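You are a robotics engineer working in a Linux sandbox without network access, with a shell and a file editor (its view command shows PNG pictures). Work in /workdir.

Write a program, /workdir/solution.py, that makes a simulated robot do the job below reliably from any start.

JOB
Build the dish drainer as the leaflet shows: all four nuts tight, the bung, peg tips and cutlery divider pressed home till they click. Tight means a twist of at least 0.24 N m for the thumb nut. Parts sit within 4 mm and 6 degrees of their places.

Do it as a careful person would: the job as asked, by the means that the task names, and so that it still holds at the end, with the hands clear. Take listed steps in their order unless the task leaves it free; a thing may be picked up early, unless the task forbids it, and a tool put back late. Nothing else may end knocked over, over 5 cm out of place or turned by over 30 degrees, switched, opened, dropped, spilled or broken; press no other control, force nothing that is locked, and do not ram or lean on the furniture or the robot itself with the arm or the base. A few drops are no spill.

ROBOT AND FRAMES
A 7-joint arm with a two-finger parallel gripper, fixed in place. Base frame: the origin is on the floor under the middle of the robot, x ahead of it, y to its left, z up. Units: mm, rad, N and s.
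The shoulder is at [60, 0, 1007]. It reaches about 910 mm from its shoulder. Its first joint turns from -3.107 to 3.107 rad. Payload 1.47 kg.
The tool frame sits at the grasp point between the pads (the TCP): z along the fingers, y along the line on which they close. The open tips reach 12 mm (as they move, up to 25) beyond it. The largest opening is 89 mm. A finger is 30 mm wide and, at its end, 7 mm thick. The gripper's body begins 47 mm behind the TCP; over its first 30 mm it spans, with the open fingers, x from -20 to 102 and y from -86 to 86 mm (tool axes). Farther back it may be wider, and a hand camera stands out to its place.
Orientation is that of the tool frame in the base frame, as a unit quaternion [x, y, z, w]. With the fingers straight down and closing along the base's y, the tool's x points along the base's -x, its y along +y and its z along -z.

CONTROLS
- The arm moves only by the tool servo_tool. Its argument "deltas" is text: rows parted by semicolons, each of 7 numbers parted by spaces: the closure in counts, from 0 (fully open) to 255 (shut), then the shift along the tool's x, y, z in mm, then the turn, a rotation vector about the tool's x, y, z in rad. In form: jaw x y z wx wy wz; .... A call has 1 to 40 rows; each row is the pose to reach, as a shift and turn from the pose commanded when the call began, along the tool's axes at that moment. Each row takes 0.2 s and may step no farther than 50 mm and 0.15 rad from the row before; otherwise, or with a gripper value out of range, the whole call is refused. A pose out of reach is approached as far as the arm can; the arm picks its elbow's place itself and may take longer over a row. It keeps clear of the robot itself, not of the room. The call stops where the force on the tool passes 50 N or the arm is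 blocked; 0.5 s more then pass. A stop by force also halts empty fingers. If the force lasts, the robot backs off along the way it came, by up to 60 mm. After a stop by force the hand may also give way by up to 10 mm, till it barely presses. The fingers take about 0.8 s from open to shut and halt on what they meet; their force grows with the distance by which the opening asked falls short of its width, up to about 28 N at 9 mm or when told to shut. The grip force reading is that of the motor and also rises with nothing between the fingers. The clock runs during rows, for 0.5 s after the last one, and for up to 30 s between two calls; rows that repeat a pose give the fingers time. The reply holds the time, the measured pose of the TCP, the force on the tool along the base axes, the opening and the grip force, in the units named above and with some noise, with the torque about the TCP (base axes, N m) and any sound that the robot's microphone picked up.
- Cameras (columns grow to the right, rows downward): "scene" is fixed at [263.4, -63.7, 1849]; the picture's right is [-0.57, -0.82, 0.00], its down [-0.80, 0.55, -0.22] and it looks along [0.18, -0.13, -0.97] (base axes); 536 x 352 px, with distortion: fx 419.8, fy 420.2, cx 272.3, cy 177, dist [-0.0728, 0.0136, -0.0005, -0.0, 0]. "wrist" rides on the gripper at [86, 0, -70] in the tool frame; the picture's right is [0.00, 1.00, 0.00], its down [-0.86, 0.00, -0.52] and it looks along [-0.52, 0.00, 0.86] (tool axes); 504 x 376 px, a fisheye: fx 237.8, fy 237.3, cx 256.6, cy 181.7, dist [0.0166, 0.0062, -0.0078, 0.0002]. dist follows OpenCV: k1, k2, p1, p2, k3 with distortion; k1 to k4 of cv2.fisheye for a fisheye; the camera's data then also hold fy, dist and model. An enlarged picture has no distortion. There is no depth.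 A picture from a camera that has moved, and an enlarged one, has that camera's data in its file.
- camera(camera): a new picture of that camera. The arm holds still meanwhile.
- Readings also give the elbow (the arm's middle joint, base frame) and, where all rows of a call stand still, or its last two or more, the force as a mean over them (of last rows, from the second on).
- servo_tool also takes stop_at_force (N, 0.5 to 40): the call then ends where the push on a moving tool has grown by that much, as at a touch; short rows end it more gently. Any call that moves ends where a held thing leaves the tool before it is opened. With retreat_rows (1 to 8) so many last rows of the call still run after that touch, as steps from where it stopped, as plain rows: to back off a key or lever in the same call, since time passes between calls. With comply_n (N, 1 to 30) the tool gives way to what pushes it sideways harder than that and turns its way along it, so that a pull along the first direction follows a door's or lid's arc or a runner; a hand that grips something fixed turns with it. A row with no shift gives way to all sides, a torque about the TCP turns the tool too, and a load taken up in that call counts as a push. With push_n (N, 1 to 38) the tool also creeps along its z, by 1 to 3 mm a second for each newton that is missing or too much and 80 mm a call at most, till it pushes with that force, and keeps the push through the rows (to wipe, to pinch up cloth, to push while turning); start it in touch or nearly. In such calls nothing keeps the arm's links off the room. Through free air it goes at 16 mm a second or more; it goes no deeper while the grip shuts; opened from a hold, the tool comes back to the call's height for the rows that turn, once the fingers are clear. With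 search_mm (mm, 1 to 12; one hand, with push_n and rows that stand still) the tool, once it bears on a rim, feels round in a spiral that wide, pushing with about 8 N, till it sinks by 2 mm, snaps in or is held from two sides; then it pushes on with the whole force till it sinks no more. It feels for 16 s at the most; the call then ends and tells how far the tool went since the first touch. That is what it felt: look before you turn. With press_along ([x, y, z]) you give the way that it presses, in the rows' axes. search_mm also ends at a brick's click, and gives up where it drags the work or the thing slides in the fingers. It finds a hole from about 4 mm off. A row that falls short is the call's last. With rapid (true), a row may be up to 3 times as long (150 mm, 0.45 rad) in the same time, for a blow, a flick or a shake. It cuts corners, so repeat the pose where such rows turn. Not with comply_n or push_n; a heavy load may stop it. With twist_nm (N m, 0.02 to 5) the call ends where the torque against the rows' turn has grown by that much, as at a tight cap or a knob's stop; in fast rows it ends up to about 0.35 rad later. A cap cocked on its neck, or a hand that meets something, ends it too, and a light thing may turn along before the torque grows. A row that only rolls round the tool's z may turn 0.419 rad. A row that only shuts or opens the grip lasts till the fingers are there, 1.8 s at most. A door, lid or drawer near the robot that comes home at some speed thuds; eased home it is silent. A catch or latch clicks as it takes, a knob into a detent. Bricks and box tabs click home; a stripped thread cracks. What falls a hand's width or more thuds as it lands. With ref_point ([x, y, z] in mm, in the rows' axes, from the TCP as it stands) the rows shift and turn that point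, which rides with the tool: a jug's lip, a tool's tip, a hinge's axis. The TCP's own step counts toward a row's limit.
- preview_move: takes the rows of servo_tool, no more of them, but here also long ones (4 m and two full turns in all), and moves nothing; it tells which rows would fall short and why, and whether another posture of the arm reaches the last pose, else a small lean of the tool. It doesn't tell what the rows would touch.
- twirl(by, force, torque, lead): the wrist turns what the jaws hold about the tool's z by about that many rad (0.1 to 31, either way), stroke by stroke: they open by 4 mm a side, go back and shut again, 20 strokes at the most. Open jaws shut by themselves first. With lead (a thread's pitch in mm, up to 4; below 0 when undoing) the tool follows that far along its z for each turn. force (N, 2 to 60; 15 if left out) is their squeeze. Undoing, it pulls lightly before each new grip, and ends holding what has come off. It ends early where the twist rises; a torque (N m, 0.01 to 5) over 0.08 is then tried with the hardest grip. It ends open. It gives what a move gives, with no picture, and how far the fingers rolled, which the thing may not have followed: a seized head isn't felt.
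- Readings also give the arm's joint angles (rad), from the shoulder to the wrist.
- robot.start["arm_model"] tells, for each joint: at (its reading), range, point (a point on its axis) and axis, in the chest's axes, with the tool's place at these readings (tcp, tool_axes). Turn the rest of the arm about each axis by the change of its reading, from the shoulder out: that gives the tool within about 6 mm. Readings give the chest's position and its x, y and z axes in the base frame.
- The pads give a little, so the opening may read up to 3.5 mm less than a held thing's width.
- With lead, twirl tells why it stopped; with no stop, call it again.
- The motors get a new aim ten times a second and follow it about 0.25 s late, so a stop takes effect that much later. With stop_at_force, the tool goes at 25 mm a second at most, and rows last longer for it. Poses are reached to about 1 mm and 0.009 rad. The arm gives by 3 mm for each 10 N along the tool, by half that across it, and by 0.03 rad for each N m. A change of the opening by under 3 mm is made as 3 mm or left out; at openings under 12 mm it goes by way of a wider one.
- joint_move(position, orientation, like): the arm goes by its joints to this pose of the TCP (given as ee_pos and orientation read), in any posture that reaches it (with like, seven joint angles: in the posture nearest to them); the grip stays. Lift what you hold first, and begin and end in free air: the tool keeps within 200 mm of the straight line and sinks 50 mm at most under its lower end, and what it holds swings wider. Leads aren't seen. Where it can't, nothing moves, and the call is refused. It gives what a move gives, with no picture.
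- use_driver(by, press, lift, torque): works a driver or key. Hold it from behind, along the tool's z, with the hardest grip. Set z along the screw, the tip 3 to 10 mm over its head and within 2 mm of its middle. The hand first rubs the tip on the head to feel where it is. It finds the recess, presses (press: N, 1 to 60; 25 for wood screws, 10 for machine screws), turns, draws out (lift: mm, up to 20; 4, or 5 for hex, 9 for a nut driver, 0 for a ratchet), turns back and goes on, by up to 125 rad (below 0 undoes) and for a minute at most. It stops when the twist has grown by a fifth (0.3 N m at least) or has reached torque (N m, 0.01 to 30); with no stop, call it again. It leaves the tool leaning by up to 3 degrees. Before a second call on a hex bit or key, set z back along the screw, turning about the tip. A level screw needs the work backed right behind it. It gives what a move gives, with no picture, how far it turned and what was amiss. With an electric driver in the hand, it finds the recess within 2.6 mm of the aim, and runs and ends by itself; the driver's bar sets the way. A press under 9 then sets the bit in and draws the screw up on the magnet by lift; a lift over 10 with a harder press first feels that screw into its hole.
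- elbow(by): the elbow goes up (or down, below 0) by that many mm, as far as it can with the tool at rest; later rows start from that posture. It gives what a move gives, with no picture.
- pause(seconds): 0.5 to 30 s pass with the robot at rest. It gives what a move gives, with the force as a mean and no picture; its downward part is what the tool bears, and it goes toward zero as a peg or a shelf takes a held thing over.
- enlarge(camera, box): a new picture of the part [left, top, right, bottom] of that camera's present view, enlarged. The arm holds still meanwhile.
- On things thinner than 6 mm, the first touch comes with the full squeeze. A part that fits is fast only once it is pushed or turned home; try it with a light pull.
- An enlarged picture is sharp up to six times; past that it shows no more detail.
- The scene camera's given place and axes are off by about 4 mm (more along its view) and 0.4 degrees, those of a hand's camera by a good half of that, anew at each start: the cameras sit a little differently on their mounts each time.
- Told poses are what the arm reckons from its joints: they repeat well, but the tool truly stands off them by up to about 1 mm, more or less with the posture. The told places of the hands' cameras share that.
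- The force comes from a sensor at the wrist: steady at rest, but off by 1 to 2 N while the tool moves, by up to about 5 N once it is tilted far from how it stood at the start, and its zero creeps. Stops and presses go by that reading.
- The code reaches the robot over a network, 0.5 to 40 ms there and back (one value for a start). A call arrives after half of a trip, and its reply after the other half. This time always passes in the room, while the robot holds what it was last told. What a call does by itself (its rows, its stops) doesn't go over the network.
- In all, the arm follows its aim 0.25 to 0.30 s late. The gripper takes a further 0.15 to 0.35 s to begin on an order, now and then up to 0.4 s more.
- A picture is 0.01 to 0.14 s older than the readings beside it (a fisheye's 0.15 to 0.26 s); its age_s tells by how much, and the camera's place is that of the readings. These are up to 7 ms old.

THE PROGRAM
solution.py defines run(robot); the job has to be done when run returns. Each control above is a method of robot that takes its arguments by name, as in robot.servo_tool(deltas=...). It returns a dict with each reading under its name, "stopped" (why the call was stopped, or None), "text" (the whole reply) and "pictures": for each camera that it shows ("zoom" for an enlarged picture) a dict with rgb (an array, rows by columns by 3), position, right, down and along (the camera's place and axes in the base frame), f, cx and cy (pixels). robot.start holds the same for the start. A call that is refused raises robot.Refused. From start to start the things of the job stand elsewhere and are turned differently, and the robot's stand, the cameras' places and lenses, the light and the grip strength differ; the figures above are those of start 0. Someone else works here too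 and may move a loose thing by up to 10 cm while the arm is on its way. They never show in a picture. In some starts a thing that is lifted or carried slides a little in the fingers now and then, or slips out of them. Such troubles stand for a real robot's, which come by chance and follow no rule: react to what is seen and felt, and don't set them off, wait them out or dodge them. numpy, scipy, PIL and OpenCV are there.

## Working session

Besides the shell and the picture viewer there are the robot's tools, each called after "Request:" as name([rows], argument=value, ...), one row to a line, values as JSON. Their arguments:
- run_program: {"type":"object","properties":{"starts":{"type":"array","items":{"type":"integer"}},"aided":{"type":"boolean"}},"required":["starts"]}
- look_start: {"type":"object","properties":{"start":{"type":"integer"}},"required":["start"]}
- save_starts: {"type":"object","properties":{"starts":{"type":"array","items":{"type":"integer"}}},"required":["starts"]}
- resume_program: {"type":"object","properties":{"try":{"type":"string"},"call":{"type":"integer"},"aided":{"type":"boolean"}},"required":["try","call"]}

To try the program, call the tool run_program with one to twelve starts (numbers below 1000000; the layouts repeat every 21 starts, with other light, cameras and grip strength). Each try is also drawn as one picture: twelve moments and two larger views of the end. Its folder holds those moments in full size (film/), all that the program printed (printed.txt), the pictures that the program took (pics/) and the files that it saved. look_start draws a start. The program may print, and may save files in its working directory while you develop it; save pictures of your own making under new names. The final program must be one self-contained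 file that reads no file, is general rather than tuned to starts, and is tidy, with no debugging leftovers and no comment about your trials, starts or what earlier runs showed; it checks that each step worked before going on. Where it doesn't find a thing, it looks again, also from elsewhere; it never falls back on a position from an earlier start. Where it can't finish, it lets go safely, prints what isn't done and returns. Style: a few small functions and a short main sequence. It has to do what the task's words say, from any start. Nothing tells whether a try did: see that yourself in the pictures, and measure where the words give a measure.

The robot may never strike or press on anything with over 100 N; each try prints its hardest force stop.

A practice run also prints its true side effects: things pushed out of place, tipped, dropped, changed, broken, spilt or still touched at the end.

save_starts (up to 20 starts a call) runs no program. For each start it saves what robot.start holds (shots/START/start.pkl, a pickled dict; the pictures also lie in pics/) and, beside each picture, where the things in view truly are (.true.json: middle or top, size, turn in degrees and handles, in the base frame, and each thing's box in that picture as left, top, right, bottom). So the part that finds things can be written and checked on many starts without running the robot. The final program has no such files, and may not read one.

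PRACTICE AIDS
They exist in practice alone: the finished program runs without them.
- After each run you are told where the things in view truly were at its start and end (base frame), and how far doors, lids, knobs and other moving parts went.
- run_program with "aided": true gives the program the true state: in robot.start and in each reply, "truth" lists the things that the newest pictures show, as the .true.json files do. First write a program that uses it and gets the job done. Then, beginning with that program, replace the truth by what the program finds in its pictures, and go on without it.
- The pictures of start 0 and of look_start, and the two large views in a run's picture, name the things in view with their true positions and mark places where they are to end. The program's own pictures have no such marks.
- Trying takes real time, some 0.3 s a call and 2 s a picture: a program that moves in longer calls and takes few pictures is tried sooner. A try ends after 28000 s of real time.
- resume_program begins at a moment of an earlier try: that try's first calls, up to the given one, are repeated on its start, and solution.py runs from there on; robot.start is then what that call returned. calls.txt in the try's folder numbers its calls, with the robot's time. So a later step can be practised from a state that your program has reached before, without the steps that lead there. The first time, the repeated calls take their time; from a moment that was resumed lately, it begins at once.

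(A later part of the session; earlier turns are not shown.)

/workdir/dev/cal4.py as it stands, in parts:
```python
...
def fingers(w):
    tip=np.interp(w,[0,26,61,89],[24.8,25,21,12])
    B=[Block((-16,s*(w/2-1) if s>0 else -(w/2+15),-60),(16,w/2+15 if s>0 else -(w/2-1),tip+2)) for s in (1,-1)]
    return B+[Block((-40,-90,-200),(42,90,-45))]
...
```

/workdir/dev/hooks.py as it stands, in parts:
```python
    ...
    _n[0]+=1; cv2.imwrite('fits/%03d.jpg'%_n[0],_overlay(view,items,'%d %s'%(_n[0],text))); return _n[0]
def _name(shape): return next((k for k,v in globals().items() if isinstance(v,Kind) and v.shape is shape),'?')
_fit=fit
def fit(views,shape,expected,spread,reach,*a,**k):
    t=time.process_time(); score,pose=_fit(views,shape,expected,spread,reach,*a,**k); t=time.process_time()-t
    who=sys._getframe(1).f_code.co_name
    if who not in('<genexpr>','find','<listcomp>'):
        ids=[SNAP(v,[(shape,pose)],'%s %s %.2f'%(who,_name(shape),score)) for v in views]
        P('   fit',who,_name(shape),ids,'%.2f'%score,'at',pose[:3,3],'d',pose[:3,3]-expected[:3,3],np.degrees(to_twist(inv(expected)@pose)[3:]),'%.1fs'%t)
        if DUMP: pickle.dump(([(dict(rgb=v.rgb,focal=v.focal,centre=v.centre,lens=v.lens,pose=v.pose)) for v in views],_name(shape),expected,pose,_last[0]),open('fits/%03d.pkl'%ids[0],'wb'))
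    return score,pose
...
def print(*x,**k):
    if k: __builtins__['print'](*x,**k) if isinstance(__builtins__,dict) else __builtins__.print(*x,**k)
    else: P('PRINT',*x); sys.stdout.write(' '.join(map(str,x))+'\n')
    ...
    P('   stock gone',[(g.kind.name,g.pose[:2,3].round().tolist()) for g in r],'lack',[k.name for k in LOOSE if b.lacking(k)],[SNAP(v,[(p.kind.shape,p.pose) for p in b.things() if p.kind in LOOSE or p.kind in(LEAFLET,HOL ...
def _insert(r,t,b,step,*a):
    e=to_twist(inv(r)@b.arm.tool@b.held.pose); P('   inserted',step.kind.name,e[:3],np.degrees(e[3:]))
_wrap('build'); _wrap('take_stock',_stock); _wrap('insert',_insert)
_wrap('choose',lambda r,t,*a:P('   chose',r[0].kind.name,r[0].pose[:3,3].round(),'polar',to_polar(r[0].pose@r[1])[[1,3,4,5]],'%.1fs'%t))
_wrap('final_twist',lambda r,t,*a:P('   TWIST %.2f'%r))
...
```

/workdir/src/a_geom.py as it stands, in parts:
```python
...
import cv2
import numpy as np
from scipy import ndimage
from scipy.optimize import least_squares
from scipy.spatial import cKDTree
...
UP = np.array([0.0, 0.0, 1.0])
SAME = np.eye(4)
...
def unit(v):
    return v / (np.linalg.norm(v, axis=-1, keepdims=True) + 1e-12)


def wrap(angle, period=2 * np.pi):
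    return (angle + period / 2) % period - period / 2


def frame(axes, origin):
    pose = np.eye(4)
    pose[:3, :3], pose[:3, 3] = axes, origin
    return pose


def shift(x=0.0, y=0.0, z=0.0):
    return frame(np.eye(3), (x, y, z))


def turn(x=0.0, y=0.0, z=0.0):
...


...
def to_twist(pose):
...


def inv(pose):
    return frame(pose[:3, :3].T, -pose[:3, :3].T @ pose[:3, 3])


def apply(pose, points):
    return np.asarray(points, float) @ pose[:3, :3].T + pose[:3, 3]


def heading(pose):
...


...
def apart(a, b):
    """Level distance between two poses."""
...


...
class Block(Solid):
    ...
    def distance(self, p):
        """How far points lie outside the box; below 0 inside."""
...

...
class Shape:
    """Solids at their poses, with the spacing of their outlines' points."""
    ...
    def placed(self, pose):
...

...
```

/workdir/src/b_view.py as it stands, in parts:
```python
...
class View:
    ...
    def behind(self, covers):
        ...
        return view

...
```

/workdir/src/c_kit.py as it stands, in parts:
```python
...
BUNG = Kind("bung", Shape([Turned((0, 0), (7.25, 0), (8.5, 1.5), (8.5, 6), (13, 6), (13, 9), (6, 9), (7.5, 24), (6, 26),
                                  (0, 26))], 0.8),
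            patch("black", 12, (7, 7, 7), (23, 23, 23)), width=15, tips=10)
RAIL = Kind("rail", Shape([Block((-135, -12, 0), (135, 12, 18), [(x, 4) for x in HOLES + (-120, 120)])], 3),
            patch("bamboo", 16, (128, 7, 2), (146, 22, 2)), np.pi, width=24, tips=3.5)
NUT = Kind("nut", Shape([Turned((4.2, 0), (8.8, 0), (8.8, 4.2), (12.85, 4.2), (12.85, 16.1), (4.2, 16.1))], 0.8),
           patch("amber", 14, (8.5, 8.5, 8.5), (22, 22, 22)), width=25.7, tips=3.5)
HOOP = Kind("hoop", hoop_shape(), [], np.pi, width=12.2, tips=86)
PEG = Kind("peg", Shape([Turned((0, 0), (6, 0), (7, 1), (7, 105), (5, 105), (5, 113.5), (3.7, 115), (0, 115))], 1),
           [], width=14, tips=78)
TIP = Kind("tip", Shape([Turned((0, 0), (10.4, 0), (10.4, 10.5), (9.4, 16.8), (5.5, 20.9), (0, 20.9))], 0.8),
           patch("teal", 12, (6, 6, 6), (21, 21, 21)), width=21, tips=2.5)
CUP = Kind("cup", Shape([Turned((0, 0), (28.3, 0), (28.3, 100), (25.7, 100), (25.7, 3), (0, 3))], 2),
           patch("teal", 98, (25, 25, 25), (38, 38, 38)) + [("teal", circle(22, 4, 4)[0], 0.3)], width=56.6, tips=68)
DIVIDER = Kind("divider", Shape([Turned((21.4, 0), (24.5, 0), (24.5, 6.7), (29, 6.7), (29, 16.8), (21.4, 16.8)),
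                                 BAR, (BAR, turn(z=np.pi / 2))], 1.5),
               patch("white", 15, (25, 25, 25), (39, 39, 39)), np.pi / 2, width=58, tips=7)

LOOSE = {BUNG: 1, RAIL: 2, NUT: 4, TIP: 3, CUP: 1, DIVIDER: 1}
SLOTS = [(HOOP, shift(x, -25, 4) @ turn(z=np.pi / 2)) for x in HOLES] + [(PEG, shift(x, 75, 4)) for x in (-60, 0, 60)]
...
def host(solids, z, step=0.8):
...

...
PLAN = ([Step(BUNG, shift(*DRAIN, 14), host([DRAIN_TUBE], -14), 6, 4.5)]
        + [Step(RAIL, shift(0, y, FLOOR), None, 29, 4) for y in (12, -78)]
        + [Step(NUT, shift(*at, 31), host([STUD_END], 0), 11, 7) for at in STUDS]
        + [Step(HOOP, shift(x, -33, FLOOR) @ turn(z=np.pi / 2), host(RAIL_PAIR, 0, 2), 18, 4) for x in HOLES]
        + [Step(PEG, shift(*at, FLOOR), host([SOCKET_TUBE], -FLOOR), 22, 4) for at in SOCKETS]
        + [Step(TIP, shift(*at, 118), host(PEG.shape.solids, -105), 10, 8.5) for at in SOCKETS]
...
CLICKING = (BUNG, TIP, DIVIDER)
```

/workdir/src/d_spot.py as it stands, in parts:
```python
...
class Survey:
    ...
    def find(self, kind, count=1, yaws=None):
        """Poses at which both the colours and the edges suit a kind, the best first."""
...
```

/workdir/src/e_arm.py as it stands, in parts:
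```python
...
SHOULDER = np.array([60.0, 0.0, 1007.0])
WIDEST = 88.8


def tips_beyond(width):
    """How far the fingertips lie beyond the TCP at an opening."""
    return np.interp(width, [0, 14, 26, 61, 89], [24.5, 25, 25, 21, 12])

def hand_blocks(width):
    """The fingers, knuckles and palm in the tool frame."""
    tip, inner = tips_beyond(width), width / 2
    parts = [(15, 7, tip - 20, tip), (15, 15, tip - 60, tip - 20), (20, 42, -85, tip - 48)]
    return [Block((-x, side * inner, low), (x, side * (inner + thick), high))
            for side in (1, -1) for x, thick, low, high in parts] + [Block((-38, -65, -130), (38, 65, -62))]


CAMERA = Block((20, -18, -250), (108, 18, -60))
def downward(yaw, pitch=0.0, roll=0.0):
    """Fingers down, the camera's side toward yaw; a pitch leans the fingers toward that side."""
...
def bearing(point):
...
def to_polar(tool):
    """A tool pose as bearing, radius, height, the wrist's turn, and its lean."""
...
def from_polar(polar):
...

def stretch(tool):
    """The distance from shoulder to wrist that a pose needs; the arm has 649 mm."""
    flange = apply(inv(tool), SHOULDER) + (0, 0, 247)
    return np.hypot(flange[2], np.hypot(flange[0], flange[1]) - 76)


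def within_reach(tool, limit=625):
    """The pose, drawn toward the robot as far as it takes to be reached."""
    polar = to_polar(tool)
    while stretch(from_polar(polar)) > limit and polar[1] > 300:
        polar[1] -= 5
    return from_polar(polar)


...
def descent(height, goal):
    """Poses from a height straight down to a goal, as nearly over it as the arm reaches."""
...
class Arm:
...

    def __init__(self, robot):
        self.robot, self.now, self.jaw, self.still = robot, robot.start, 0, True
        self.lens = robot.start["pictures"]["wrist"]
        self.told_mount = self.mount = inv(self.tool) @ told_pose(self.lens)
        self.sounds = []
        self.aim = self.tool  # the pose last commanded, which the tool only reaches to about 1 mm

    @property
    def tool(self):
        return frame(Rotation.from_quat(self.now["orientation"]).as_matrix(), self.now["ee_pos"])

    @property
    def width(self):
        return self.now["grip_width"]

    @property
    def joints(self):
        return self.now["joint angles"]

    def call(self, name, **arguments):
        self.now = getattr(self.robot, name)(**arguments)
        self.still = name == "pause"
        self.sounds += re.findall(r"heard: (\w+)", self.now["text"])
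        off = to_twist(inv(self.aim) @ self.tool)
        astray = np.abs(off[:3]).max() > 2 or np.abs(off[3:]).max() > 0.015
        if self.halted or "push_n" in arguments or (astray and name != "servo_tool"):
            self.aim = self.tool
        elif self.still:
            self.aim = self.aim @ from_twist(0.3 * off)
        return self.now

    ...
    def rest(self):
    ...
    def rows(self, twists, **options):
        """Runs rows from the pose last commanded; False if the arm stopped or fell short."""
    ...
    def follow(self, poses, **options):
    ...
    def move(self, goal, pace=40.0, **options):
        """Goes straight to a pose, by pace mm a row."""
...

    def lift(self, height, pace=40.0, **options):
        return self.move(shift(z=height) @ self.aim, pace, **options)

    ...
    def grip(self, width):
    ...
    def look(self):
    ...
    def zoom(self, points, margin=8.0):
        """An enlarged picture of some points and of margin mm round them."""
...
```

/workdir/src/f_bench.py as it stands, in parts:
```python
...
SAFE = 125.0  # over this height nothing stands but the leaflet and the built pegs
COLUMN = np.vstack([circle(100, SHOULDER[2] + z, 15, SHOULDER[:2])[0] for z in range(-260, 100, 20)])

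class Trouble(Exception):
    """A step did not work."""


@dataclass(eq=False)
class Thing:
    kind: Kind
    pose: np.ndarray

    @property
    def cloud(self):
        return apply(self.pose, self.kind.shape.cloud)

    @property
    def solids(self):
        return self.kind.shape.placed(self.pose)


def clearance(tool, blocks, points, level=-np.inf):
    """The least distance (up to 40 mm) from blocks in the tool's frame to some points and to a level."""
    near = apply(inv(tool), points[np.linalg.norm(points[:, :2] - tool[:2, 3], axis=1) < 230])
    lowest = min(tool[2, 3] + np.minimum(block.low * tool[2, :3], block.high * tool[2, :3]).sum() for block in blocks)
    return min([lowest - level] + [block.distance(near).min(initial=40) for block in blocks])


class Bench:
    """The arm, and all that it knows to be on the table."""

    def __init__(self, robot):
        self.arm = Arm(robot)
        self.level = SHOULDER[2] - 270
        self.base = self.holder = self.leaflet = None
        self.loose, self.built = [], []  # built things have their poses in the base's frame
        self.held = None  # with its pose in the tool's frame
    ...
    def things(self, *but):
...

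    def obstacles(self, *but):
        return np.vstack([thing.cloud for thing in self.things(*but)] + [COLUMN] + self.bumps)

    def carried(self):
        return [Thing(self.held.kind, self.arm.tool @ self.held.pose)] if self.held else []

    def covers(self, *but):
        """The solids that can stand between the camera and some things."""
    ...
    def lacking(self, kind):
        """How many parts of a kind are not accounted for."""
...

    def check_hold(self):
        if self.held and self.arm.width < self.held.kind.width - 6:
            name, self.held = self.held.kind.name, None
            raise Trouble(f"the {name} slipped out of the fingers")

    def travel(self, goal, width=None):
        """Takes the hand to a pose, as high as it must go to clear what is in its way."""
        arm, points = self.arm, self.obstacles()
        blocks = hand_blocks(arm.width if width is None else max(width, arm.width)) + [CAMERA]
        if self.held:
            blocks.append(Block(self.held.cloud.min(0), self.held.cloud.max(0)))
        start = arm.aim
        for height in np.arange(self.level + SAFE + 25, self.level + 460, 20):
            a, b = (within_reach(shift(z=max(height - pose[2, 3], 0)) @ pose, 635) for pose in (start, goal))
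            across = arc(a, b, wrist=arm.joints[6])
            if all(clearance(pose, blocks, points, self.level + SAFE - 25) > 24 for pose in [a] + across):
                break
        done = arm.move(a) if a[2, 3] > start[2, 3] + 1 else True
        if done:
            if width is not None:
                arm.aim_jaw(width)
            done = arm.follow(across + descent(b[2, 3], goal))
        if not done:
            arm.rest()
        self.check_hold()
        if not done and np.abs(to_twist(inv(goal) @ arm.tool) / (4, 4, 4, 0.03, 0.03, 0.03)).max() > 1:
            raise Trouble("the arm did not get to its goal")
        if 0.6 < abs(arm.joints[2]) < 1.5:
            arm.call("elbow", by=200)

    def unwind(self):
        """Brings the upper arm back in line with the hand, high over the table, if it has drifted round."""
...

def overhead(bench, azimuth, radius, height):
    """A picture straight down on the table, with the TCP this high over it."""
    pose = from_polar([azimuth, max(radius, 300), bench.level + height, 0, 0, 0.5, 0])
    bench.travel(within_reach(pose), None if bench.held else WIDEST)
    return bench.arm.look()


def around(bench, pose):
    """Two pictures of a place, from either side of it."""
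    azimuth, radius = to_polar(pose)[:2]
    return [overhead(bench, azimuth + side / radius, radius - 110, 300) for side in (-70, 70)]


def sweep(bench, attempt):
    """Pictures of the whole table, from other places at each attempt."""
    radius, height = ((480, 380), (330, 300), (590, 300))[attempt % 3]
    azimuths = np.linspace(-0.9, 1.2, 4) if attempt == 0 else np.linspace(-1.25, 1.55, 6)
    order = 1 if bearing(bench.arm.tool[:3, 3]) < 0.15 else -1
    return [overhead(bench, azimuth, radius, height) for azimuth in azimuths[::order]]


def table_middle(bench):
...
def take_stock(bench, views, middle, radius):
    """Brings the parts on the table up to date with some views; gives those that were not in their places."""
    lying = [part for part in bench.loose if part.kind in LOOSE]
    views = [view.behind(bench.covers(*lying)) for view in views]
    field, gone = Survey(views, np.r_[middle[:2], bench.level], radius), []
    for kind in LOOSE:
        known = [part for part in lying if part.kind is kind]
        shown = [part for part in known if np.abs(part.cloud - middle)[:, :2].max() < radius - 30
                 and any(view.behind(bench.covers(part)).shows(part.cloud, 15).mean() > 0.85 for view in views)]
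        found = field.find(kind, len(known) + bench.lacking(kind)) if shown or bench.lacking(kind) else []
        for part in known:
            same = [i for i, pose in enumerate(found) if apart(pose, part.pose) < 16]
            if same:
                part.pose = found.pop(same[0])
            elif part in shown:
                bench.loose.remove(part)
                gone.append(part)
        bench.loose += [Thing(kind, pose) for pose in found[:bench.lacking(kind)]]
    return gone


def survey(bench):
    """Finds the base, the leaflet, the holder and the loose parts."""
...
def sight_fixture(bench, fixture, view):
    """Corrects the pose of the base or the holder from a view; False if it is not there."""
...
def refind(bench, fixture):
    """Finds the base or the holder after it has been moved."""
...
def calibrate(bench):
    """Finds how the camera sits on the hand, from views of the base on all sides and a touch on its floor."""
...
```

View /tmp/t.png

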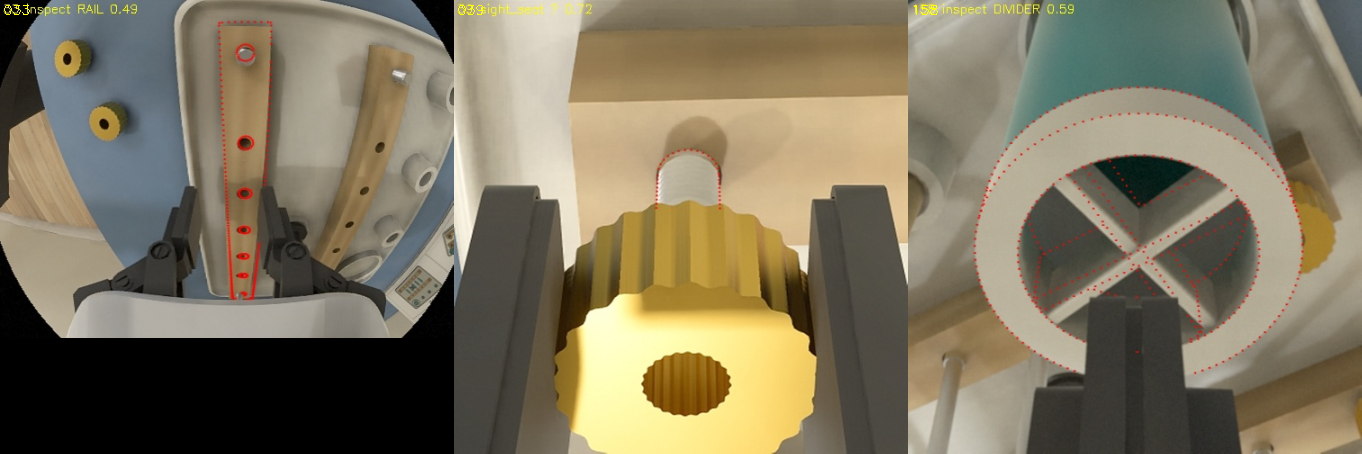

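```bash
cd /workdir; cp -r src /tmp/src_020; python3 - <<'E'
def sub(f,a,b):
    s=open(f).read(); assert s.count(a)==1,(f,a,s.count(a)); open(f,'w').write(s.replace(a,b))
def between(f,a,b,new):
    s=open(f).read(); i=s.index(a); j=s.index(b,i) if b else len(s); open(f,'w').write(s[:i]+new+s[j:])
f='src/a_geom.py'
between(f,'def inv(pose):','def apply(','')
sub(f,'import numpy as np\nfrom scipy import ndimage\n','import numpy as np\nfrom numpy.linalg import inv\n')
f='src/c_kit.py'
sub(f,'np.pi, width=12.2, tips=86)','np.pi, width=12.2, tips=72)')
sub(f,'LOOSE = {BUNG: 1, RAIL: 2, NUT: 4, TIP: 3, CUP: 1, DIVIDER: 1}','LOOSE = (RAIL, CUP, DIVIDER, NUT, BUNG, TIP)  # what lies on the table, the largest first')
f='src/e_arm.py'
sub(f,'''WIDEST = 88.8
''','''WIDEST = 88.8


class Trouble(Exception):
    """A step did not work."""
''')
sub(f,'parts = [(15, 7, tip - 20, tip), (15, 15, tip - 60, tip - 20), (20, 42, -85, tip - 48)]','parts = [(15, 7, tip - 20, tip), (15, 12, tip - 50, tip - 20), (20, 42, -85, tip - 46)]')
between(f,'def stretch(tool):','def within_reach','''def wrist_of(tool):
    """The arm's last two bends for a pose: behind the hand, and at the end of the forearm."""
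    flange, axis = apply(tool, (0, 0, -247)), tool[:3, 2]
    inward = SHOULDER - flange
    return flange, flange + 76 * unit(inward - axis * (inward @ axis))


def stretch(tool):
    """The distance from shoulder to wrist that a pose needs; the arm has 140 to 650 mm."""
    return np.linalg.norm(wrist_of(tool)[1] - SHOULDER)


''')
sub(f,'''        self.now = getattr(self.robot, name)(**arguments)
''','''        try:
            self.now = getattr(self.robot, name)(**arguments)
        except self.robot.Refused as reason:
            raise Trouble(f"{name} was refused: {reason}") from reason
''')
sub(f,'''    def lift(self,''','''    def settle(self, goal):
        """Goes to a pose and takes out what is left, in the steps of 1 mm and half a degree that the arm makes."""
        self.move(goal)
        off = np.round(goal[:2, 3] - self.tool[:2, 3])
        spin = np.radians(0.5 * np.round(np.degrees(wrap(heading(goal) - heading(self.tool))) / 0.5))
        if (off.any() or spin) and not self.halted:
            self.move(frame((turn(z=spin) @ goal)[:3, :3], goal[:3, 3] + np.r_[off, 0]))

    def lift(self,''')
sub(f,'''    @property
    def joints(self):''','''    @property
    def fingertips(self):
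        return self.tool @ shift(z=tips_beyond(self.width))

    @property
    def joints(self):''')
f='src/f_bench.py'
between(f,'class Trouble','@dataclass','')
between(f,'def clearance(','class Bench','''class Room:
    """The points that the arm must keep off, over a table at some level."""

    def __init__(self, points, level):
        self.tree, self.points, self.level = cKDTree(points), np.vstack([points, COLUMN]), level

    def gaps(self, tool, blocks):
        """How far (up to 30 mm) each block in the tool's frame, and lastly the forearm, is from the points."""
        middle = apply(tool, (0, 0, -60))
        near = apply(inv(tool), self.points[np.linalg.norm(self.points[:, :2] - middle[:2], axis=1) < 190])
        flange, wrist = wrist_of(tool)
        links = np.r_[[apply(tool, (0, 0, -170)), flange],
                      wrist + np.outer((0, 70, 140, 210), unit(SHOULDER + 200 * UP - wrist))]
        forearm = min(self.tree.query(links)[0].min(), links[:, 2].min() - self.level) - 55
        return np.array([block.distance(near).min(initial=30) for block in blocks] + [min(forearm, 30)])

    def headroom(self, tool, blocks):
        """How far the lowest of some blocks in the tool's frame is over the table."""
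        return tool[2, 3] - self.level + min(np.minimum(block.low * tool[2, :3], block.high * tool[2, :3]).sum()
                                             for block in blocks)

    def effort(self, tool, width):
        """How awkward a pose of the hand is; infinite if it cannot be taken."""
        polar, needed, blocks = to_polar(tool), stretch(tool), hand_blocks(width) + [CAMERA]
        if not 152 < needed < 646 or abs(polar[3]) > 2.6 or self.headroom(tool, blocks) < 1:
            return np.inf
        gaps = self.gaps(tool, blocks)
        if gaps.min() < 0.5:
            return np.inf
        crowding = (np.r_[1, 2, 6, 1, 2, 6, 10, 10, 20] / (gaps + 1)).sum()
        return crowding + 4 * np.linalg.norm(polar[4:]) + 0.15 * abs(polar[3]) + max(needed - 605, 175 - needed, 0) / 20


''')
sub(f,'''    pose: np.ndarray

    @property
    def cloud(self):''','''    pose: np.ndarray
    doubt: float = 0.0  # grows each time that it was not in its place

    @property
    def cloud(self):''')
between(f,'    def obstacles(','    def carried','''    def room(self, *but):
        return Room(np.vstack([thing.cloud for thing in self.things(*but)] + self.bumps + [SHOULDER]), self.level)

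''')
between(f,'    def check_hold(','    def travel','''    def check_hold(self):
        """If the held part is gone, it is taken to lie where it came from or else under the hand."""
        if self.held and self.arm.width < self.held.kind.width - 6:
            lost, self.held = self.carried()[0], None
            below = shift(*lost.pose[:2, 3], self.level) @ turn(z=heading(lost.pose))
            self.loose.append(Thing(lost.kind, self.origin if apart(below, self.origin) < 30 else below))
            raise Trouble(f"the {lost.kind.name} slipped out of the fingers")

''')
sub(f,'''        arm, points = self.arm, self.obstacles()
''','''        arm, room = self.arm, self.room()
''')
sub(f,'''            if all(clearance(pose, blocks, points, self.level + SAFE - 25) > 24 for pose in [a] + across):''',
'''            if all(room.headroom(pose, blocks) > SAFE - 2 and room.gaps(pose, blocks).min() > 24 for pose in [a] + across):''')
between(f,'def overhead(','def around','''def overhead(bench, azimuth, radius, height):
    """A picture down on the table, with the TCP this high over it."""
    pitch = np.clip((radius - 260) / 400, 0, 0.5)
    pose = from_polar([azimuth, max(radius, 260), bench.level + height, 0, 0, pitch, 0])
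    bench.travel(within_reach(pose), None if bench.held else WIDEST)
    return bench.arm.look()


''')
sub(f,'((480, 380), (330, 300), (590, 300))','((480, 380), (640, 310), (300, 310))')
sub(f,'''        found = field.find(kind, len(known) + bench.lacking(kind)) if shown or bench.lacking(kind) else []
''','''        found = field.find(kind, len(known) + bench.lacking(kind) + 1) if shown or bench.lacking(kind) else []
''')
sub(f,'''        bench.loose += [Thing(kind, pose) for pose in found[:bench.lacking(kind)]]
''','''        larger = [part for part in bench.loose if part.kind in LOOSE[:LOOSE.index(kind)]]
        found = [pose for pose in found if not any(part.overlies(pose) for part in larger)]
        bench.loose += [Thing(kind, pose) for pose in found[:bench.lacking(kind)]]
''')
sub(f,'''        return self.kind.shape.placed(self.pose)
''','''        return self.kind.shape.placed(self.pose)

    def overlies(self, pose):
        """Whether a pose lies within its footprint."""
        footprint = cv2.convexHull(self.cloud[:, :2].astype(np.float32))
        return cv2.pointPolygonTest(footprint, tuple(float(value) for value in pose[:2, 3]), True) > -4
''')
E
cat > src/g_pick.py <<'E'
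# ---------------------------------------------------------------- picking

PITCHES = (0, 0.15, 0.3, 0.45, 0.6, 0.75, 0.9, 1.05, -0.15, -0.3, -0.45)


def opening(kind):
    return min(kind.width + {HOOP: 7, RAIL: 8}.get(kind, 16), WIDEST)


def top(kind):
    return kind.shape.cloud[:, 2].max()


def grasps(kind):
    """The tool poses, in a part's frame, at which it can be gripped, each with a measure of its drawback."""
    long = kind.period == np.pi
    yaws = (0, np.pi) if long else np.arange(24) * np.pi / 12
    rolls = (0, -0.12, 0.12, -0.24, 0.24) if kind is HOOP else (0,)
    spots = {RAIL: [(0, 0, 0), (-40, 0, 3), (40, 0, 3)], HOOP: [(0, 0, 0), (0, 12, 2)]}.get(kind, [(0, 0, 0)])
    for (x, z, drawback), yaw, pitch, roll in itertools.product(spots, yaws, PITCHES, rolls):
        aside = 0 if long else np.clip(25 * pitch, -8, 8)
        height = kind.tips + z + (15 - abs(aside)) * abs(np.sin(pitch)) + 7 * np.cos(pitch) + kind.width / 2 * abs(roll)
        yield drawback, shift(x, 0, height) @ downward(yaw, pitch, roll) @ shift(aside, 0, 7 - tips_beyond(kind.width))


def turns(kind):
    """The turns about its upright that leave a part as it was."""
    return [turn(z=angle) for angle in np.arange(0, 2 * np.pi - 0.01, kind.period or np.pi / 12)]


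def best_seat(kind, seat, grasp, room):
    """The least effort with which a part can be set in a seat, and the seat turned to suit."""
    return min(((room.effort(seat @ spin @ grasp, kind.width + 7), seat @ spin) for spin in turns(kind)), key=first)


def best_grasp(bench, part, seat):
    """The effort and the grasp that suit both a part's place and its seat."""
    kind, room, pose = part.kind, bench.room(part), upright(part.pose, part.kind.tips + 20)
    options = sorted(((drawback + room.effort(pose @ grasp, opening(kind)), grasp)
                      for drawback, grasp in grasps(kind)), key=first)
    best, at_seat = (np.inf, None), {}
    for cost, grasp in options:
        if cost < best[0]:
            key = grasp.tobytes() if kind.period else tuple(grasp[2].round(3))
            if key not in at_seat:
                at_seat[key] = best_seat(kind, seat, grasp, room)[0]
            best = min(best, (cost + at_seat[key], grasp), key=first)
    return best[0] + part.doubt, best[1]


def choose(bench, step):
    """The part that is easiest to take for a step, and its grasp; the table is searched if none is known."""
    for attempt in range(4):
        parts = [part for part in bench.loose if part.kind is step.kind]
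        if parts:
            break
        if attempt == 3:
            raise Trouble(f"no {step.kind.name} is to be seen")
        take_stock(bench, sweep(bench, attempt), table_middle(bench), 800)
    cost, grasp, part = min((best_grasp(bench, part, bench.base.pose @ step.seat) + (part,) for part in parts), key=first)
    if cost == np.inf:
        take_stock(bench, around(bench, part.pose), part.pose[:3, 3], 300)
        raise Trouble(f"the {step.kind.name} is out of reach or hemmed in")
    return part, grasp


def review(bench, part):
    """Looks down on a part and its surroundings, and finds again what has been moved."""
    view = bench.arm.look()
    if part.kind not in LOOSE and not sight_fixture(bench, bench.holder, view):
        refind(bench, bench.holder)
    for gone in take_stock(bench, [view], part.pose[:3, 3], 240):
        if bench.lacking(gone.kind):
            take_stock(bench, around(bench, gone.pose), gone.pose[:3, 3], 300)


def sight(bench, part):
    """Looks closely at a loose part and corrects its pose; False if it is not there."""
    kind, arm = part.kind, bench.arm
    view = arm.look() if kind is RAIL else arm.zoom(part.cloud[part.cloud[:, 2] > part.cloud[:, 2].max() - 45], 16)
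    spread = {HOOP: (1.5, 1.5, 0, 0.1, 0.005, 0.02), PEG: (1.5, 1.5, 0, 0.02, 0.02, 0)}.get(
        kind, (10, 10, 0, 0, 0, 0.05 * bool(kind.period)))
    guesses = [part.pose @ turn(x=angle) for angle in (np.arange(-3, 4) * 0.05 if kind is HOOP else (0,))]
    score, pose = fit([view.behind(bench.covers(part))], kind.shape, part.pose, spread, 8, guesses=guesses)
    if score > 0.55:
        part.pose = pose
    return score > 0.55


def upright(pose, height):
    """The pose stood up straight about its point at this height."""
    return shift(*apply(pose, (0, 0, height))) @ turn(z=heading(pose)) @ shift(z=-height)


def approach(bench, step):
    """Brings the open hand round a part for a step, in a grasp that also suits its seat."""
    kind, arm = step.kind, bench.arm
    part, grasp = choose(bench, step)
    over = top(kind) - kind.tips + 10
    bench.travel(within_reach(shift(z=max(SAFE - kind.tips, over + 25)) @ part.pose @ grasp, 635), opening(kind))
    review(bench, part)
    part, grasp = choose(bench, step)
    bench.travel(shift(z=over) @ upright(part.pose, kind.tips + 20) @ grasp, opening(kind))
    if not sight(bench, part):
        part.doubt += 1
        if kind in LOOSE and part.doubt > 1:
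            bench.loose.remove(part)
        raise Trouble(f"the {kind.name} is not where it was")
    goal = upright(part.pose, kind.tips + 20) @ grasp
    arm.settle(shift(z=over - 5) @ goal)
    if arm.halted or not arm.lift(5 - over, 5, stop_at_force=8):
        bench.bumps.append(apply(arm.fingertips, np.outer((1, -1), (0, arm.width / 2 + 6, 0))))
        raise Trouble(f"the fingers met something on their way to the {kind.name}")
    return part


def fetch(bench, step):
    """Takes a part for a step and lifts it clear."""
    kind, arm = step.kind, bench.arm
    part = approach(bench, step)
    arm.grip(0)
    if not kind.width - 5 < arm.width < kind.width + 2:
        arm.grip(opening(kind))
        raise Trouble(f"the fingers missed the {kind.name}")
    bench.loose.remove(part)
    bench.origin, pose = part.pose, inv(arm.tool) @ part.pose
    bench.held = Thing(kind, shift(y=-grip_point(kind, pose)[1]) @ pose)
    arm.lift(24, 8)
    bench.check_hold()


def grip_point(kind, pose):
    return apply(pose, (0, 0, 95 if kind is HOOP else kind.tips + 8))


def squeezed(held, width):
    """The shape of a soft part in the fingers."""
    across = held.pose[1, :3]
    pressed = frame(np.eye(3) - max(1 - (width + 0.3) / held.kind.width, 0) * np.outer(across, across), 0)
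    return Shape(held.kind.shape.placed(pressed), held.kind.shape.step)


def sight_held(bench):
    """Looks at the part in the fingers and corrects its pose, also after it has slid or swung."""
    held, arm = bench.held, bench.arm
    arm.rest()
    bench.check_hold()
    kind, expected = held.kind, arm.tool @ held.pose
    shape = squeezed(held, arm.width) if kind is TIP else kind.shape
    views = [arm.look() if kind is RAIL else arm.zoom(apply(expected, kind.shape.cloud), 12)]
    about = shift(*grip_point(kind, expected)) @ downward(heading(arm.tool))
    plane, roll = about[:3, [0, 2]].T, 0.1 if kind is HOOP else 0.008
    swings = itertools.product(np.arange(-5, 6) * 0.06 if kind is HOOP else (0,), np.arange(-4, 5) * 0.06)
    guesses = [about @ turn(*swing) @ inv(about) @ expected for swing in swings]
    fits = [fit(views, shape, expected, (0.7, 0.2, 0.3, roll, 0.015, 0.01), 1.5, about, plane=plane),
            fit(views, shape, expected, (0, 0.2, 6, roll, 0.015, 0.01), 14, about, plane=plane * [[0], [1]]),
            fit(views, shape, expected, (1.5, 0.2, 6, roll, 0.15, 0.01), 14, about, guesses, plane)]
    score, pose = max(((score - 0.04 * freedom, pose) for freedom, (score, pose) in enumerate(fits)), key=first)
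    if score > 0.3:
        held.pose = inv(arm.tool) @ pose


E
cat > src/h_place.py <<'E'
# ---------------------------------------------------------------- placing

LEAD, FREE_RUN = 1.25, 18.2  # the nuts' pitch (mm), and how far they spin before they near the rail (rad)
TIGHT, TIGHT_ENOUGH = 0.33, 0.28  # N m


class Missed(Trouble):
    """The held part did not find its way in."""


def bring(bench, step):
    """Carries the held part over its place on the base; gives its seat, turned to suit the hand."""
    held, base = bench.held, bench.base
    for _ in range(3):
        cost, seat = best_seat(step.kind, base.pose @ step.seat, inv(held.pose), bench.room())
        if cost == np.inf:
            set_down(bench)
            raise Trouble(f"the {step.kind.name} does not go in as it is held")
        local = inv(base.pose) @ seat
        height = max([step.entry + 22] + [part.cloud[:, 2].max() - local[2, 3] + 22 for part in bench.built])
        bench.travel(within_reach(shift(z=height) @ seat @ inv(held.pose), 635))
        if sight_fixture(bench, base, bench.arm.look()):
            return base.pose @ local
        refind(bench, base)
    raise Trouble("the base does not show clearly")


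def sight_seat(bench, step, seat):
    """The pose of a seat, from a close look at what the part goes onto."""
    if step.host is None:
        return seat
    rim = step.host.cloud[step.host.cloud[:, 2] > step.entry - 6]
    view = bench.arm.zoom(apply(seat, rim[np.abs(rim[:, :2]).max(1) < 60]), 8).behind(bench.carried()[0].solids)
    sway = 0.02 * (step.kind is TIP)
    score, pose = fit([view], step.host, seat, (3, 3, 0, sway, sway, 0.01 * (step.kind is HOOP)), 5 if sway else 3)
    if score < 0.3:
        raise Trouble(f"the seat of the {step.kind.name} does not show clearly")
    return upright(pose, step.entry)


def line_up(bench, step, seat):
    """Looks at the held part and at its seat from just above it; gives the seat as seen."""
    held, arm = bench.held, bench.arm
    hover = shift(z=step.entry + 20) @ seat @ inv(held.pose)
    back = -24 * to_polar(hover)[5] * unit(hover[:3, 0] * (1, 1, 0))
    arm.follow(descent(arm.aim[2, 3], shift(*back) @ hover))
    sight_held(bench)
    seat = sight_seat(bench, step, seat)
    if bench.room().effort(seat @ inv(held.pose), step.kind.width) == np.inf:
        raise Trouble(f"the {step.kind.name} has swung in the fingers")
    return seat


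def on_both_studs(arm):
    """Lowers a rail over the ends of its studs; False if one of them bears it up."""
    before = np.array(arm.now["torque"])
    return arm.lift(-8, 2, stop_at_force=6) and abs((arm.now["torque"] - before) @ arm.tool[:3, 1]) < 0.13


def insert(bench, step, seat, misses):
    """Lowers the held part into its host; after misses it turns a long part a little and feels round with others."""
    kind, arm, long = step.kind, bench.arm, step.kind.period == np.pi
    spin = 0.009 * long * (0, 0, 1, -1)[misses % 4]
    goal = seat @ turn(z=spin) @ inv(bench.held.pose)

    def height():
        return arm.tool[2, 3] - goal[2, 3]

    arm.settle(shift(z=step.entry + 4) @ goal)
    if kind is not RAIL or on_both_studs(arm):
        arm.lift(-height() - 8, 2, stop_at_force=6)
        if step.entered < height() < step.entry - 5:
            arm.lift(-height() - 8, 2, stop_at_force=14)
        elif height() > step.entered and misses and not long:
            arm.rows([np.zeros(6)] * 3, push_n=10, search_mm=4, press_along=list(-arm.tool[2, :3]))
    bench.check_hold()
    if not -6 < height() < step.entered:
        drawn_out = arm.lift(step.entry + 10 - height(), 3, stop_at_force=12 if height() > step.entry - 5 else 7)
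        bench.check_hold()
        if drawn_out or height() > step.entry - 5:
            raise Missed(f"the {kind.name} did not go in")


def press(arm, force, depth):
    """Pushes straight down until there is a click, the force is reached or the hand has sunk this deep."""
    start, zero = arm.tool[:3, 3], np.array(arm.now["force"])
    heard, push = len(arm.sounds), np.zeros(3)
    while len(arm.sounds) == heard and push[2] < force and arm.tool[2, 3] > start[2] - depth:
        across = 0.7 * (start - arm.tool[:3, 3] + 0.25 * push)[:2]
        if not arm.move(shift(*across, -np.clip(0.5 * (force + 3 - push[2]), 2, 7)) @ arm.aim, 3):
            break
        push = arm.now["force"] - zero
    arm.move(frame(arm.aim[:3, :3], np.r_[start[:2], arm.tool[2, 3]]), 10)


def release(bench):
    kind, bench.held = bench.held.kind, None
    bench.arm.grip(min(kind.width + 11, opening(kind)))


def step_back(arm, kind):
    arm.lift(top(kind) - kind.tips + 18, 15)


def press_from_above(bench, part, pose, force):
    """Presses a part that stands at a pose in its seat with the shut fingertips."""
    arm, room = bench.arm, bench.room(part)
    head = shift(*apply(pose, (0, 0, top(part.kind))))
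    tools = [head @ downward(yaw, pitch) @ shift(z=-tips_beyond(0))
             for yaw in heading(pose) + np.arange(12) * np.pi / 6 for pitch in (0, 0.15, 0.3)]
    tool = min(tools, key=lambda pose: room.effort(pose, 0))
    bench.travel(shift(z=45) @ tool, 0)
    arm.settle(shift(z=12) @ tool)
    arm.lift(-20, 2, stop_at_force=4)
    press(arm, force, 8 if part.kind in CLICKING else 30)
    arm.lift(30, 15)


def free_sweep(bench, part, tool):
    """The range of the wrist's turn, about its present one, in which the hand clears everything."""
    polar, room = to_polar(tool), bench.room(part)
    blocks = [block for block in hand_blocks(part.kind.width + 11) + [CAMERA] if block.high[2] < 0]
    ends = []
    for way in (-0.1, 0.1):
        end = polar[3]
        while abs(end + way) < 2.5 or way * end < 0:
            if room.gaps(from_polar(np.r_[polar[:3], end + way, 0, 0, 0]), blocks).min() < 6:
                break
            end += way
        ends.append(end)
    return ends


def final_twist(arm, zero):
    """Turns the gripped nut in small steps; gives the greatest twist that it took."""
    most = 0.0
    for k in range(24):
        arm.roll(0.036)
        most = max(most, arm.now["torque"][2] - zero)
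        if most > TIGHT or (k > 7 and most < 0.1):
            break
    return most


def tighten(bench, part, seat):
    """Spins a nut down its stud, stroke by stroke, and turns it until the twist shows it tight; False if not."""
    arm, spun, snug, twist = bench.arm, 0.0, False, 0.0
    arm.move(shift(*seat[:3, 3]) @ shift(z=NUT.tips + 4 + tips_beyond(NUT.width)) @ downward(heading(arm.aim)))
    low, high = free_sweep(bench, part, arm.aim)
    for _ in range(30):
        back = low - to_polar(arm.aim)[3]
        arm.roll(max(back, -1.0) if snug else back)
        if snug:
            arm.rest()
        zero, before = arm.now["torque"][2], to_polar(arm.aim)[3]
        arm.grip(0)
        gripped = arm.width > NUT.width - 5
        if gripped and snug:
            twist = final_twist(arm, zero)
            snug = twist > 0.1
        elif gripped and spun < FREE_RUN - 0.05:
            snug = not arm.roll(min(high - low, FREE_RUN - spun), lead=LEAD, twist_nm=0.2)
        elif gripped:
            snug = not arm.roll(min(high - low, 2.0), 0.05, LEAD * (spun < 22), twist_nm=0.13)
        spun += to_polar(arm.tool)[3] - before
        arm.grip(NUT.width + 11)
        if twist > TIGHT_ENOUGH or not gripped:
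            break
    return twist > TIGHT_ENOUGH


def inspect(bench, part):
    """The pose of a part in its seat, as seen from here or else from higher up; None if it is not there."""
    kind, arm, seat = part.kind, bench.arm, bench.base.pose @ part.pose
    sway = 0.04 if kind in (HOOP, PEG) else 0.015
    spread = (0.4, 0.4, 6, sway, sway, 0.02 * bool(kind.period))
    guesses = [seat @ turn(x=angle) for angle in ((-0.05, 0, 0.05) if kind is HOOP else (0,))]
    for reach in (8, 30):
        view = arm.look() if kind is RAIL else arm.zoom(apply(seat, kind.shape.cloud), 2 + reach)
        score, pose = fit([view.behind(bench.covers(part))], kind.shape, seat, spread, reach, guesses=guesses,
                          plane=np.array([UP, arm.tool[:3, 1]]))
        if score > 0.5:
            return pose
        bench.travel(within_reach(shift(z=50) @ arm.aim, 635))
        if not sight_fixture(bench, bench.base, arm.look()):
            refind(bench, bench.base)
        seat = bench.base.pose @ part.pose
    return None


def secure(bench, part, heard):
    """Sees to it that a part which has been let go in its seat is down, and tight or clicked where it must be."""
    kind, arm, seat = part.kind, bench.arm, bench.base.pose @ part.pose
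    tight = kind is not NUT or tighten(bench, part, seat)
    step_back(arm, kind)
    for attempt in range(4):
        pose = inspect(bench, part)
        if pose is None:
            bench.built.remove(part)
            raise Trouble(f"the {kind.name} is not in its place")
        down = pose[2, 3] - seat[2, 3] < 3
        if down and tight and (kind not in CLICKING or "snap" in arm.sounds[heard:]):
            return
        if kind is NUT:
            tight = tighten(bench, part, seat)
            step_back(arm, kind)
        elif attempt < 3:
            press_from_above(bench, part, pose, 44 if kind in CLICKING else 20)
    raise Trouble(f"the {kind.name} does not go home")


def place(bench, step, misses):
    """Sets the held part in its seat and lets it go; gives it as a part of the drainer."""
    arm, heard = bench.arm, len(bench.arm.sounds)
    seat = line_up(bench, step, bring(bench, step))
    insert(bench, step, seat, misses)
    if step.kind in CLICKING and "snap" not in arm.sounds[heard:]:
        press(arm, 40, step.entered + 3)
    bench.built.append(Thing(step.kind, inv(bench.base.pose) @ seat))
    release(bench)


def set_down(bench):
    """Puts the held part back where it came from."""
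    kind, arm = bench.held.kind, bench.arm
    home = best_seat(kind, upright(bench.origin, 0), inv(bench.held.pose), bench.room())[1]
    bench.travel(shift(z=30) @ home @ inv(bench.held.pose))
    sight_held(bench)
    arm.settle(shift(z=22) @ home @ inv(bench.held.pose))
    arm.lift(-32, 2, stop_at_force=5)
    release(bench)
    bench.loose.append(Thing(kind, home))
    step_back(arm, kind)


# ---------------------------------------------------------------- the job

def prepare(bench):
    for _ in range(3):
        try:
            survey(bench)
            return calibrate(bench)
        except Trouble as trouble:
            print("looking again:", trouble)
    raise Trouble("the table could not be surveyed")


def build(bench, step):
    """Does one step of the leaflet, trying again after a mishap."""
    count, misses, bench.bumps = len(bench.built), 0, []
    for _ in range(12):
        try:
            if len(bench.built) == count:
                bench.unwind()
                if not bench.held:
                    fetch(bench, step)
                heard = len(bench.arm.sounds)
                place(bench, step, misses)
            return secure(bench, bench.built[-1], heard)
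        except Trouble as trouble:
            print("trying again:", trouble)
            misses += isinstance(trouble, Missed)
            if isinstance(trouble, Missed) and misses % 4 == 0 and step.kind in LOOSE:
                set_down(bench)
    raise Trouble(f"the {step.kind.name} could not be fitted")


def withdraw(bench):
    """Puts down whatever is held and takes the hand clear."""
    try:
        if bench.held:
            set_down(bench)
        bench.travel(from_polar([bearing(bench.arm.aim[:3, 3]), 400, bench.level + 320, 0, 0, 0, 0]))
    except Trouble as trouble:
        print("the hand is not clear:", trouble)


def run(robot):
    bench, done = Bench(robot), 0
    try:
        prepare(bench)
        for step in PLAN:
            build(bench, step)
            done += 1
    except Trouble as trouble:
        print(f"stopped: {trouble}; not done:", ", ".join(step.kind.name for step in PLAN[done:]))
    withdraw(bench)
E
python3 - <<'E'
def sub(f,a,b):
    s=open(f).read(); assert s.count(a)==1,(f,a,s.count(a)); open(f,'w').write(s.replace(a,b))
f='/workdir/dev/hooks.py'
sub(f,'''def _insert(r,t,b,step,*a):
    e=to_twist(inv(r)@b''','''def _insert(r,t,b,step,seat,*a):
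    e=to_twist(inv(seat)@b''')
sub(f,"def _name(shape): return next((k for k,v in globals().items() if isinstance(v,Kind) and v.shape is shape),'?')","def _name(shape): return next((k for k,v in globals().items() if isinstance(v,Kind) and v.shape is shape),'TIP' if sys._getframe(2).f_code.co_name=='sight_held' else '?')")
sub(f,"'polar',to_polar(r[0].pose@r[1])[[1,3,4,5]],","'polar',to_polar(r[0].pose@r[1])[[1,3,4,5]],'at',r[1][:3,3].round(),")
E
cat > dev/plan.py <<'E'
# offline planning of all steps from the first saved state of some runs
exec(open('/workdir/dev/base.py').read())
K={v.name:v for v in list(globals().values()) if isinstance(v,Kind)}
def load(f):
    d=pickle.load(open(f,'rb')); b=Bench.__new__(Bench); T=lambda t:t and Thing(K[t[0]],t[1])
    b.level=d['level']; b.base,b.holder,b.leaflet,b.held=T(d['base']),T(d['holder']),T(d['leaflet']),None; b.loose=[T(t) for t in d['loose']]; b.built=[T(t) for t in d['built']]; b.bumps=[]; return b
def plan(s):
    f=sorted(glob.glob(f'/workdir/runs/{s}/state_*.pkl'),key=lambda n:int(n.split('_')[-1][:-4]))[0]; b=load(f); o=[]
    for step in PLAN:
        parts=[p for p in b.loose if p.kind is step.kind]
        if not parts: o.append(step.kind.name+'?'); continue
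        cost,g,part=min((best_grasp(b,p,b.base.pose@step.seat)+(p,) for p in parts),key=first)
        if g is None: o.append(step.kind.name+'INF')
        else:
            po=to_polar(g@SAME) ; pit=to_twist(inv(downward(heading(g)))@g)[3:]
            x=''+(' p%.2f'%pit[1] if abs(pit[1])>0.05 else '')+(' r%.2f'%pit[0] if abs(pit[0])>0.05 else '')+(' high' if step.kind is HOOP and g[2,3]>104 else '')+(' off' if step.kind is RAIL and abs(g[0,3])>30 else '')
            if x or cost>8: o.append('%s %.0f%s'%(step.kind.name,cost,x))
        b.loose.remove(part); b.built.append(Thing(step.kind,step.seat))
    return s+': '+'; '.join(o)
if __name__=='__main__':
    from multiprocessing import Pool
    for l in Pool(8).map(plan,sys.argv[1:]): print(l)
E
nproc; time python3 dev/plan.py 018_start{0,4,6} 020_start{5,7,8,9,12,13,14,15,16,17,18}
```

```text
2
018_start0: bung 5 p-0.15; rail 9 p-0.15 off; hoop 6 r0.12; hoop 6 p-0.15 r0.12; peg 5 p0.15; peg 6 p0.30; peg 8 p0.45; tip 8 p0.45
018_start4: rail 6 p0.15; peg 5 p0.15
018_start6: nut?; hoop 6 r0.12; hoop 6 p-0.15 r0.12; peg 5 p0.15; peg 7 p0.30; peg 8 p0.45; tip 10 p0.60
020_start5: bung?; peg 5 p0.15; tip 8 p0.45; tip 8 p0.45
020_start7: peg 6 p0.15; peg 6 p0.30; peg 7 p0.45; tip 6 p0.30
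020_start8: peg 6 p0.30; tip 7 p0.30
020_start9: peg 6 p0.15; tip 8 p0.45; tip 11 p0.75; divider 10 p0.60
020_start12: peg 5 p0.15; tip 8 p0.30; tip 10 p0.60; tip 11 p0.60; divider 7 p0.30
020_start13: peg 5 p0.15; tip 7 p0.30; tip 10 p0.60
020_start14: peg 5 p0.15; peg 6 p0.30; tip 6 p0.15; tip 10 p0.60
020_start15: peg 5 p0.15; tip 8 p0.45
020_start16: nut?; peg 5 p0.15; tip 10 p0.60; cup 9 p0.60
020_start17: bung 5 p0.15; nut 5 p-0.15; hoop 6 p-0.15 r0.12; peg 5 p0.15; peg 7 p0.30; tip 13 p0.90
020_start18: rail 7 p0.30
real	3m30.580s
user	6m55.159s
sys	0m0.382s
```

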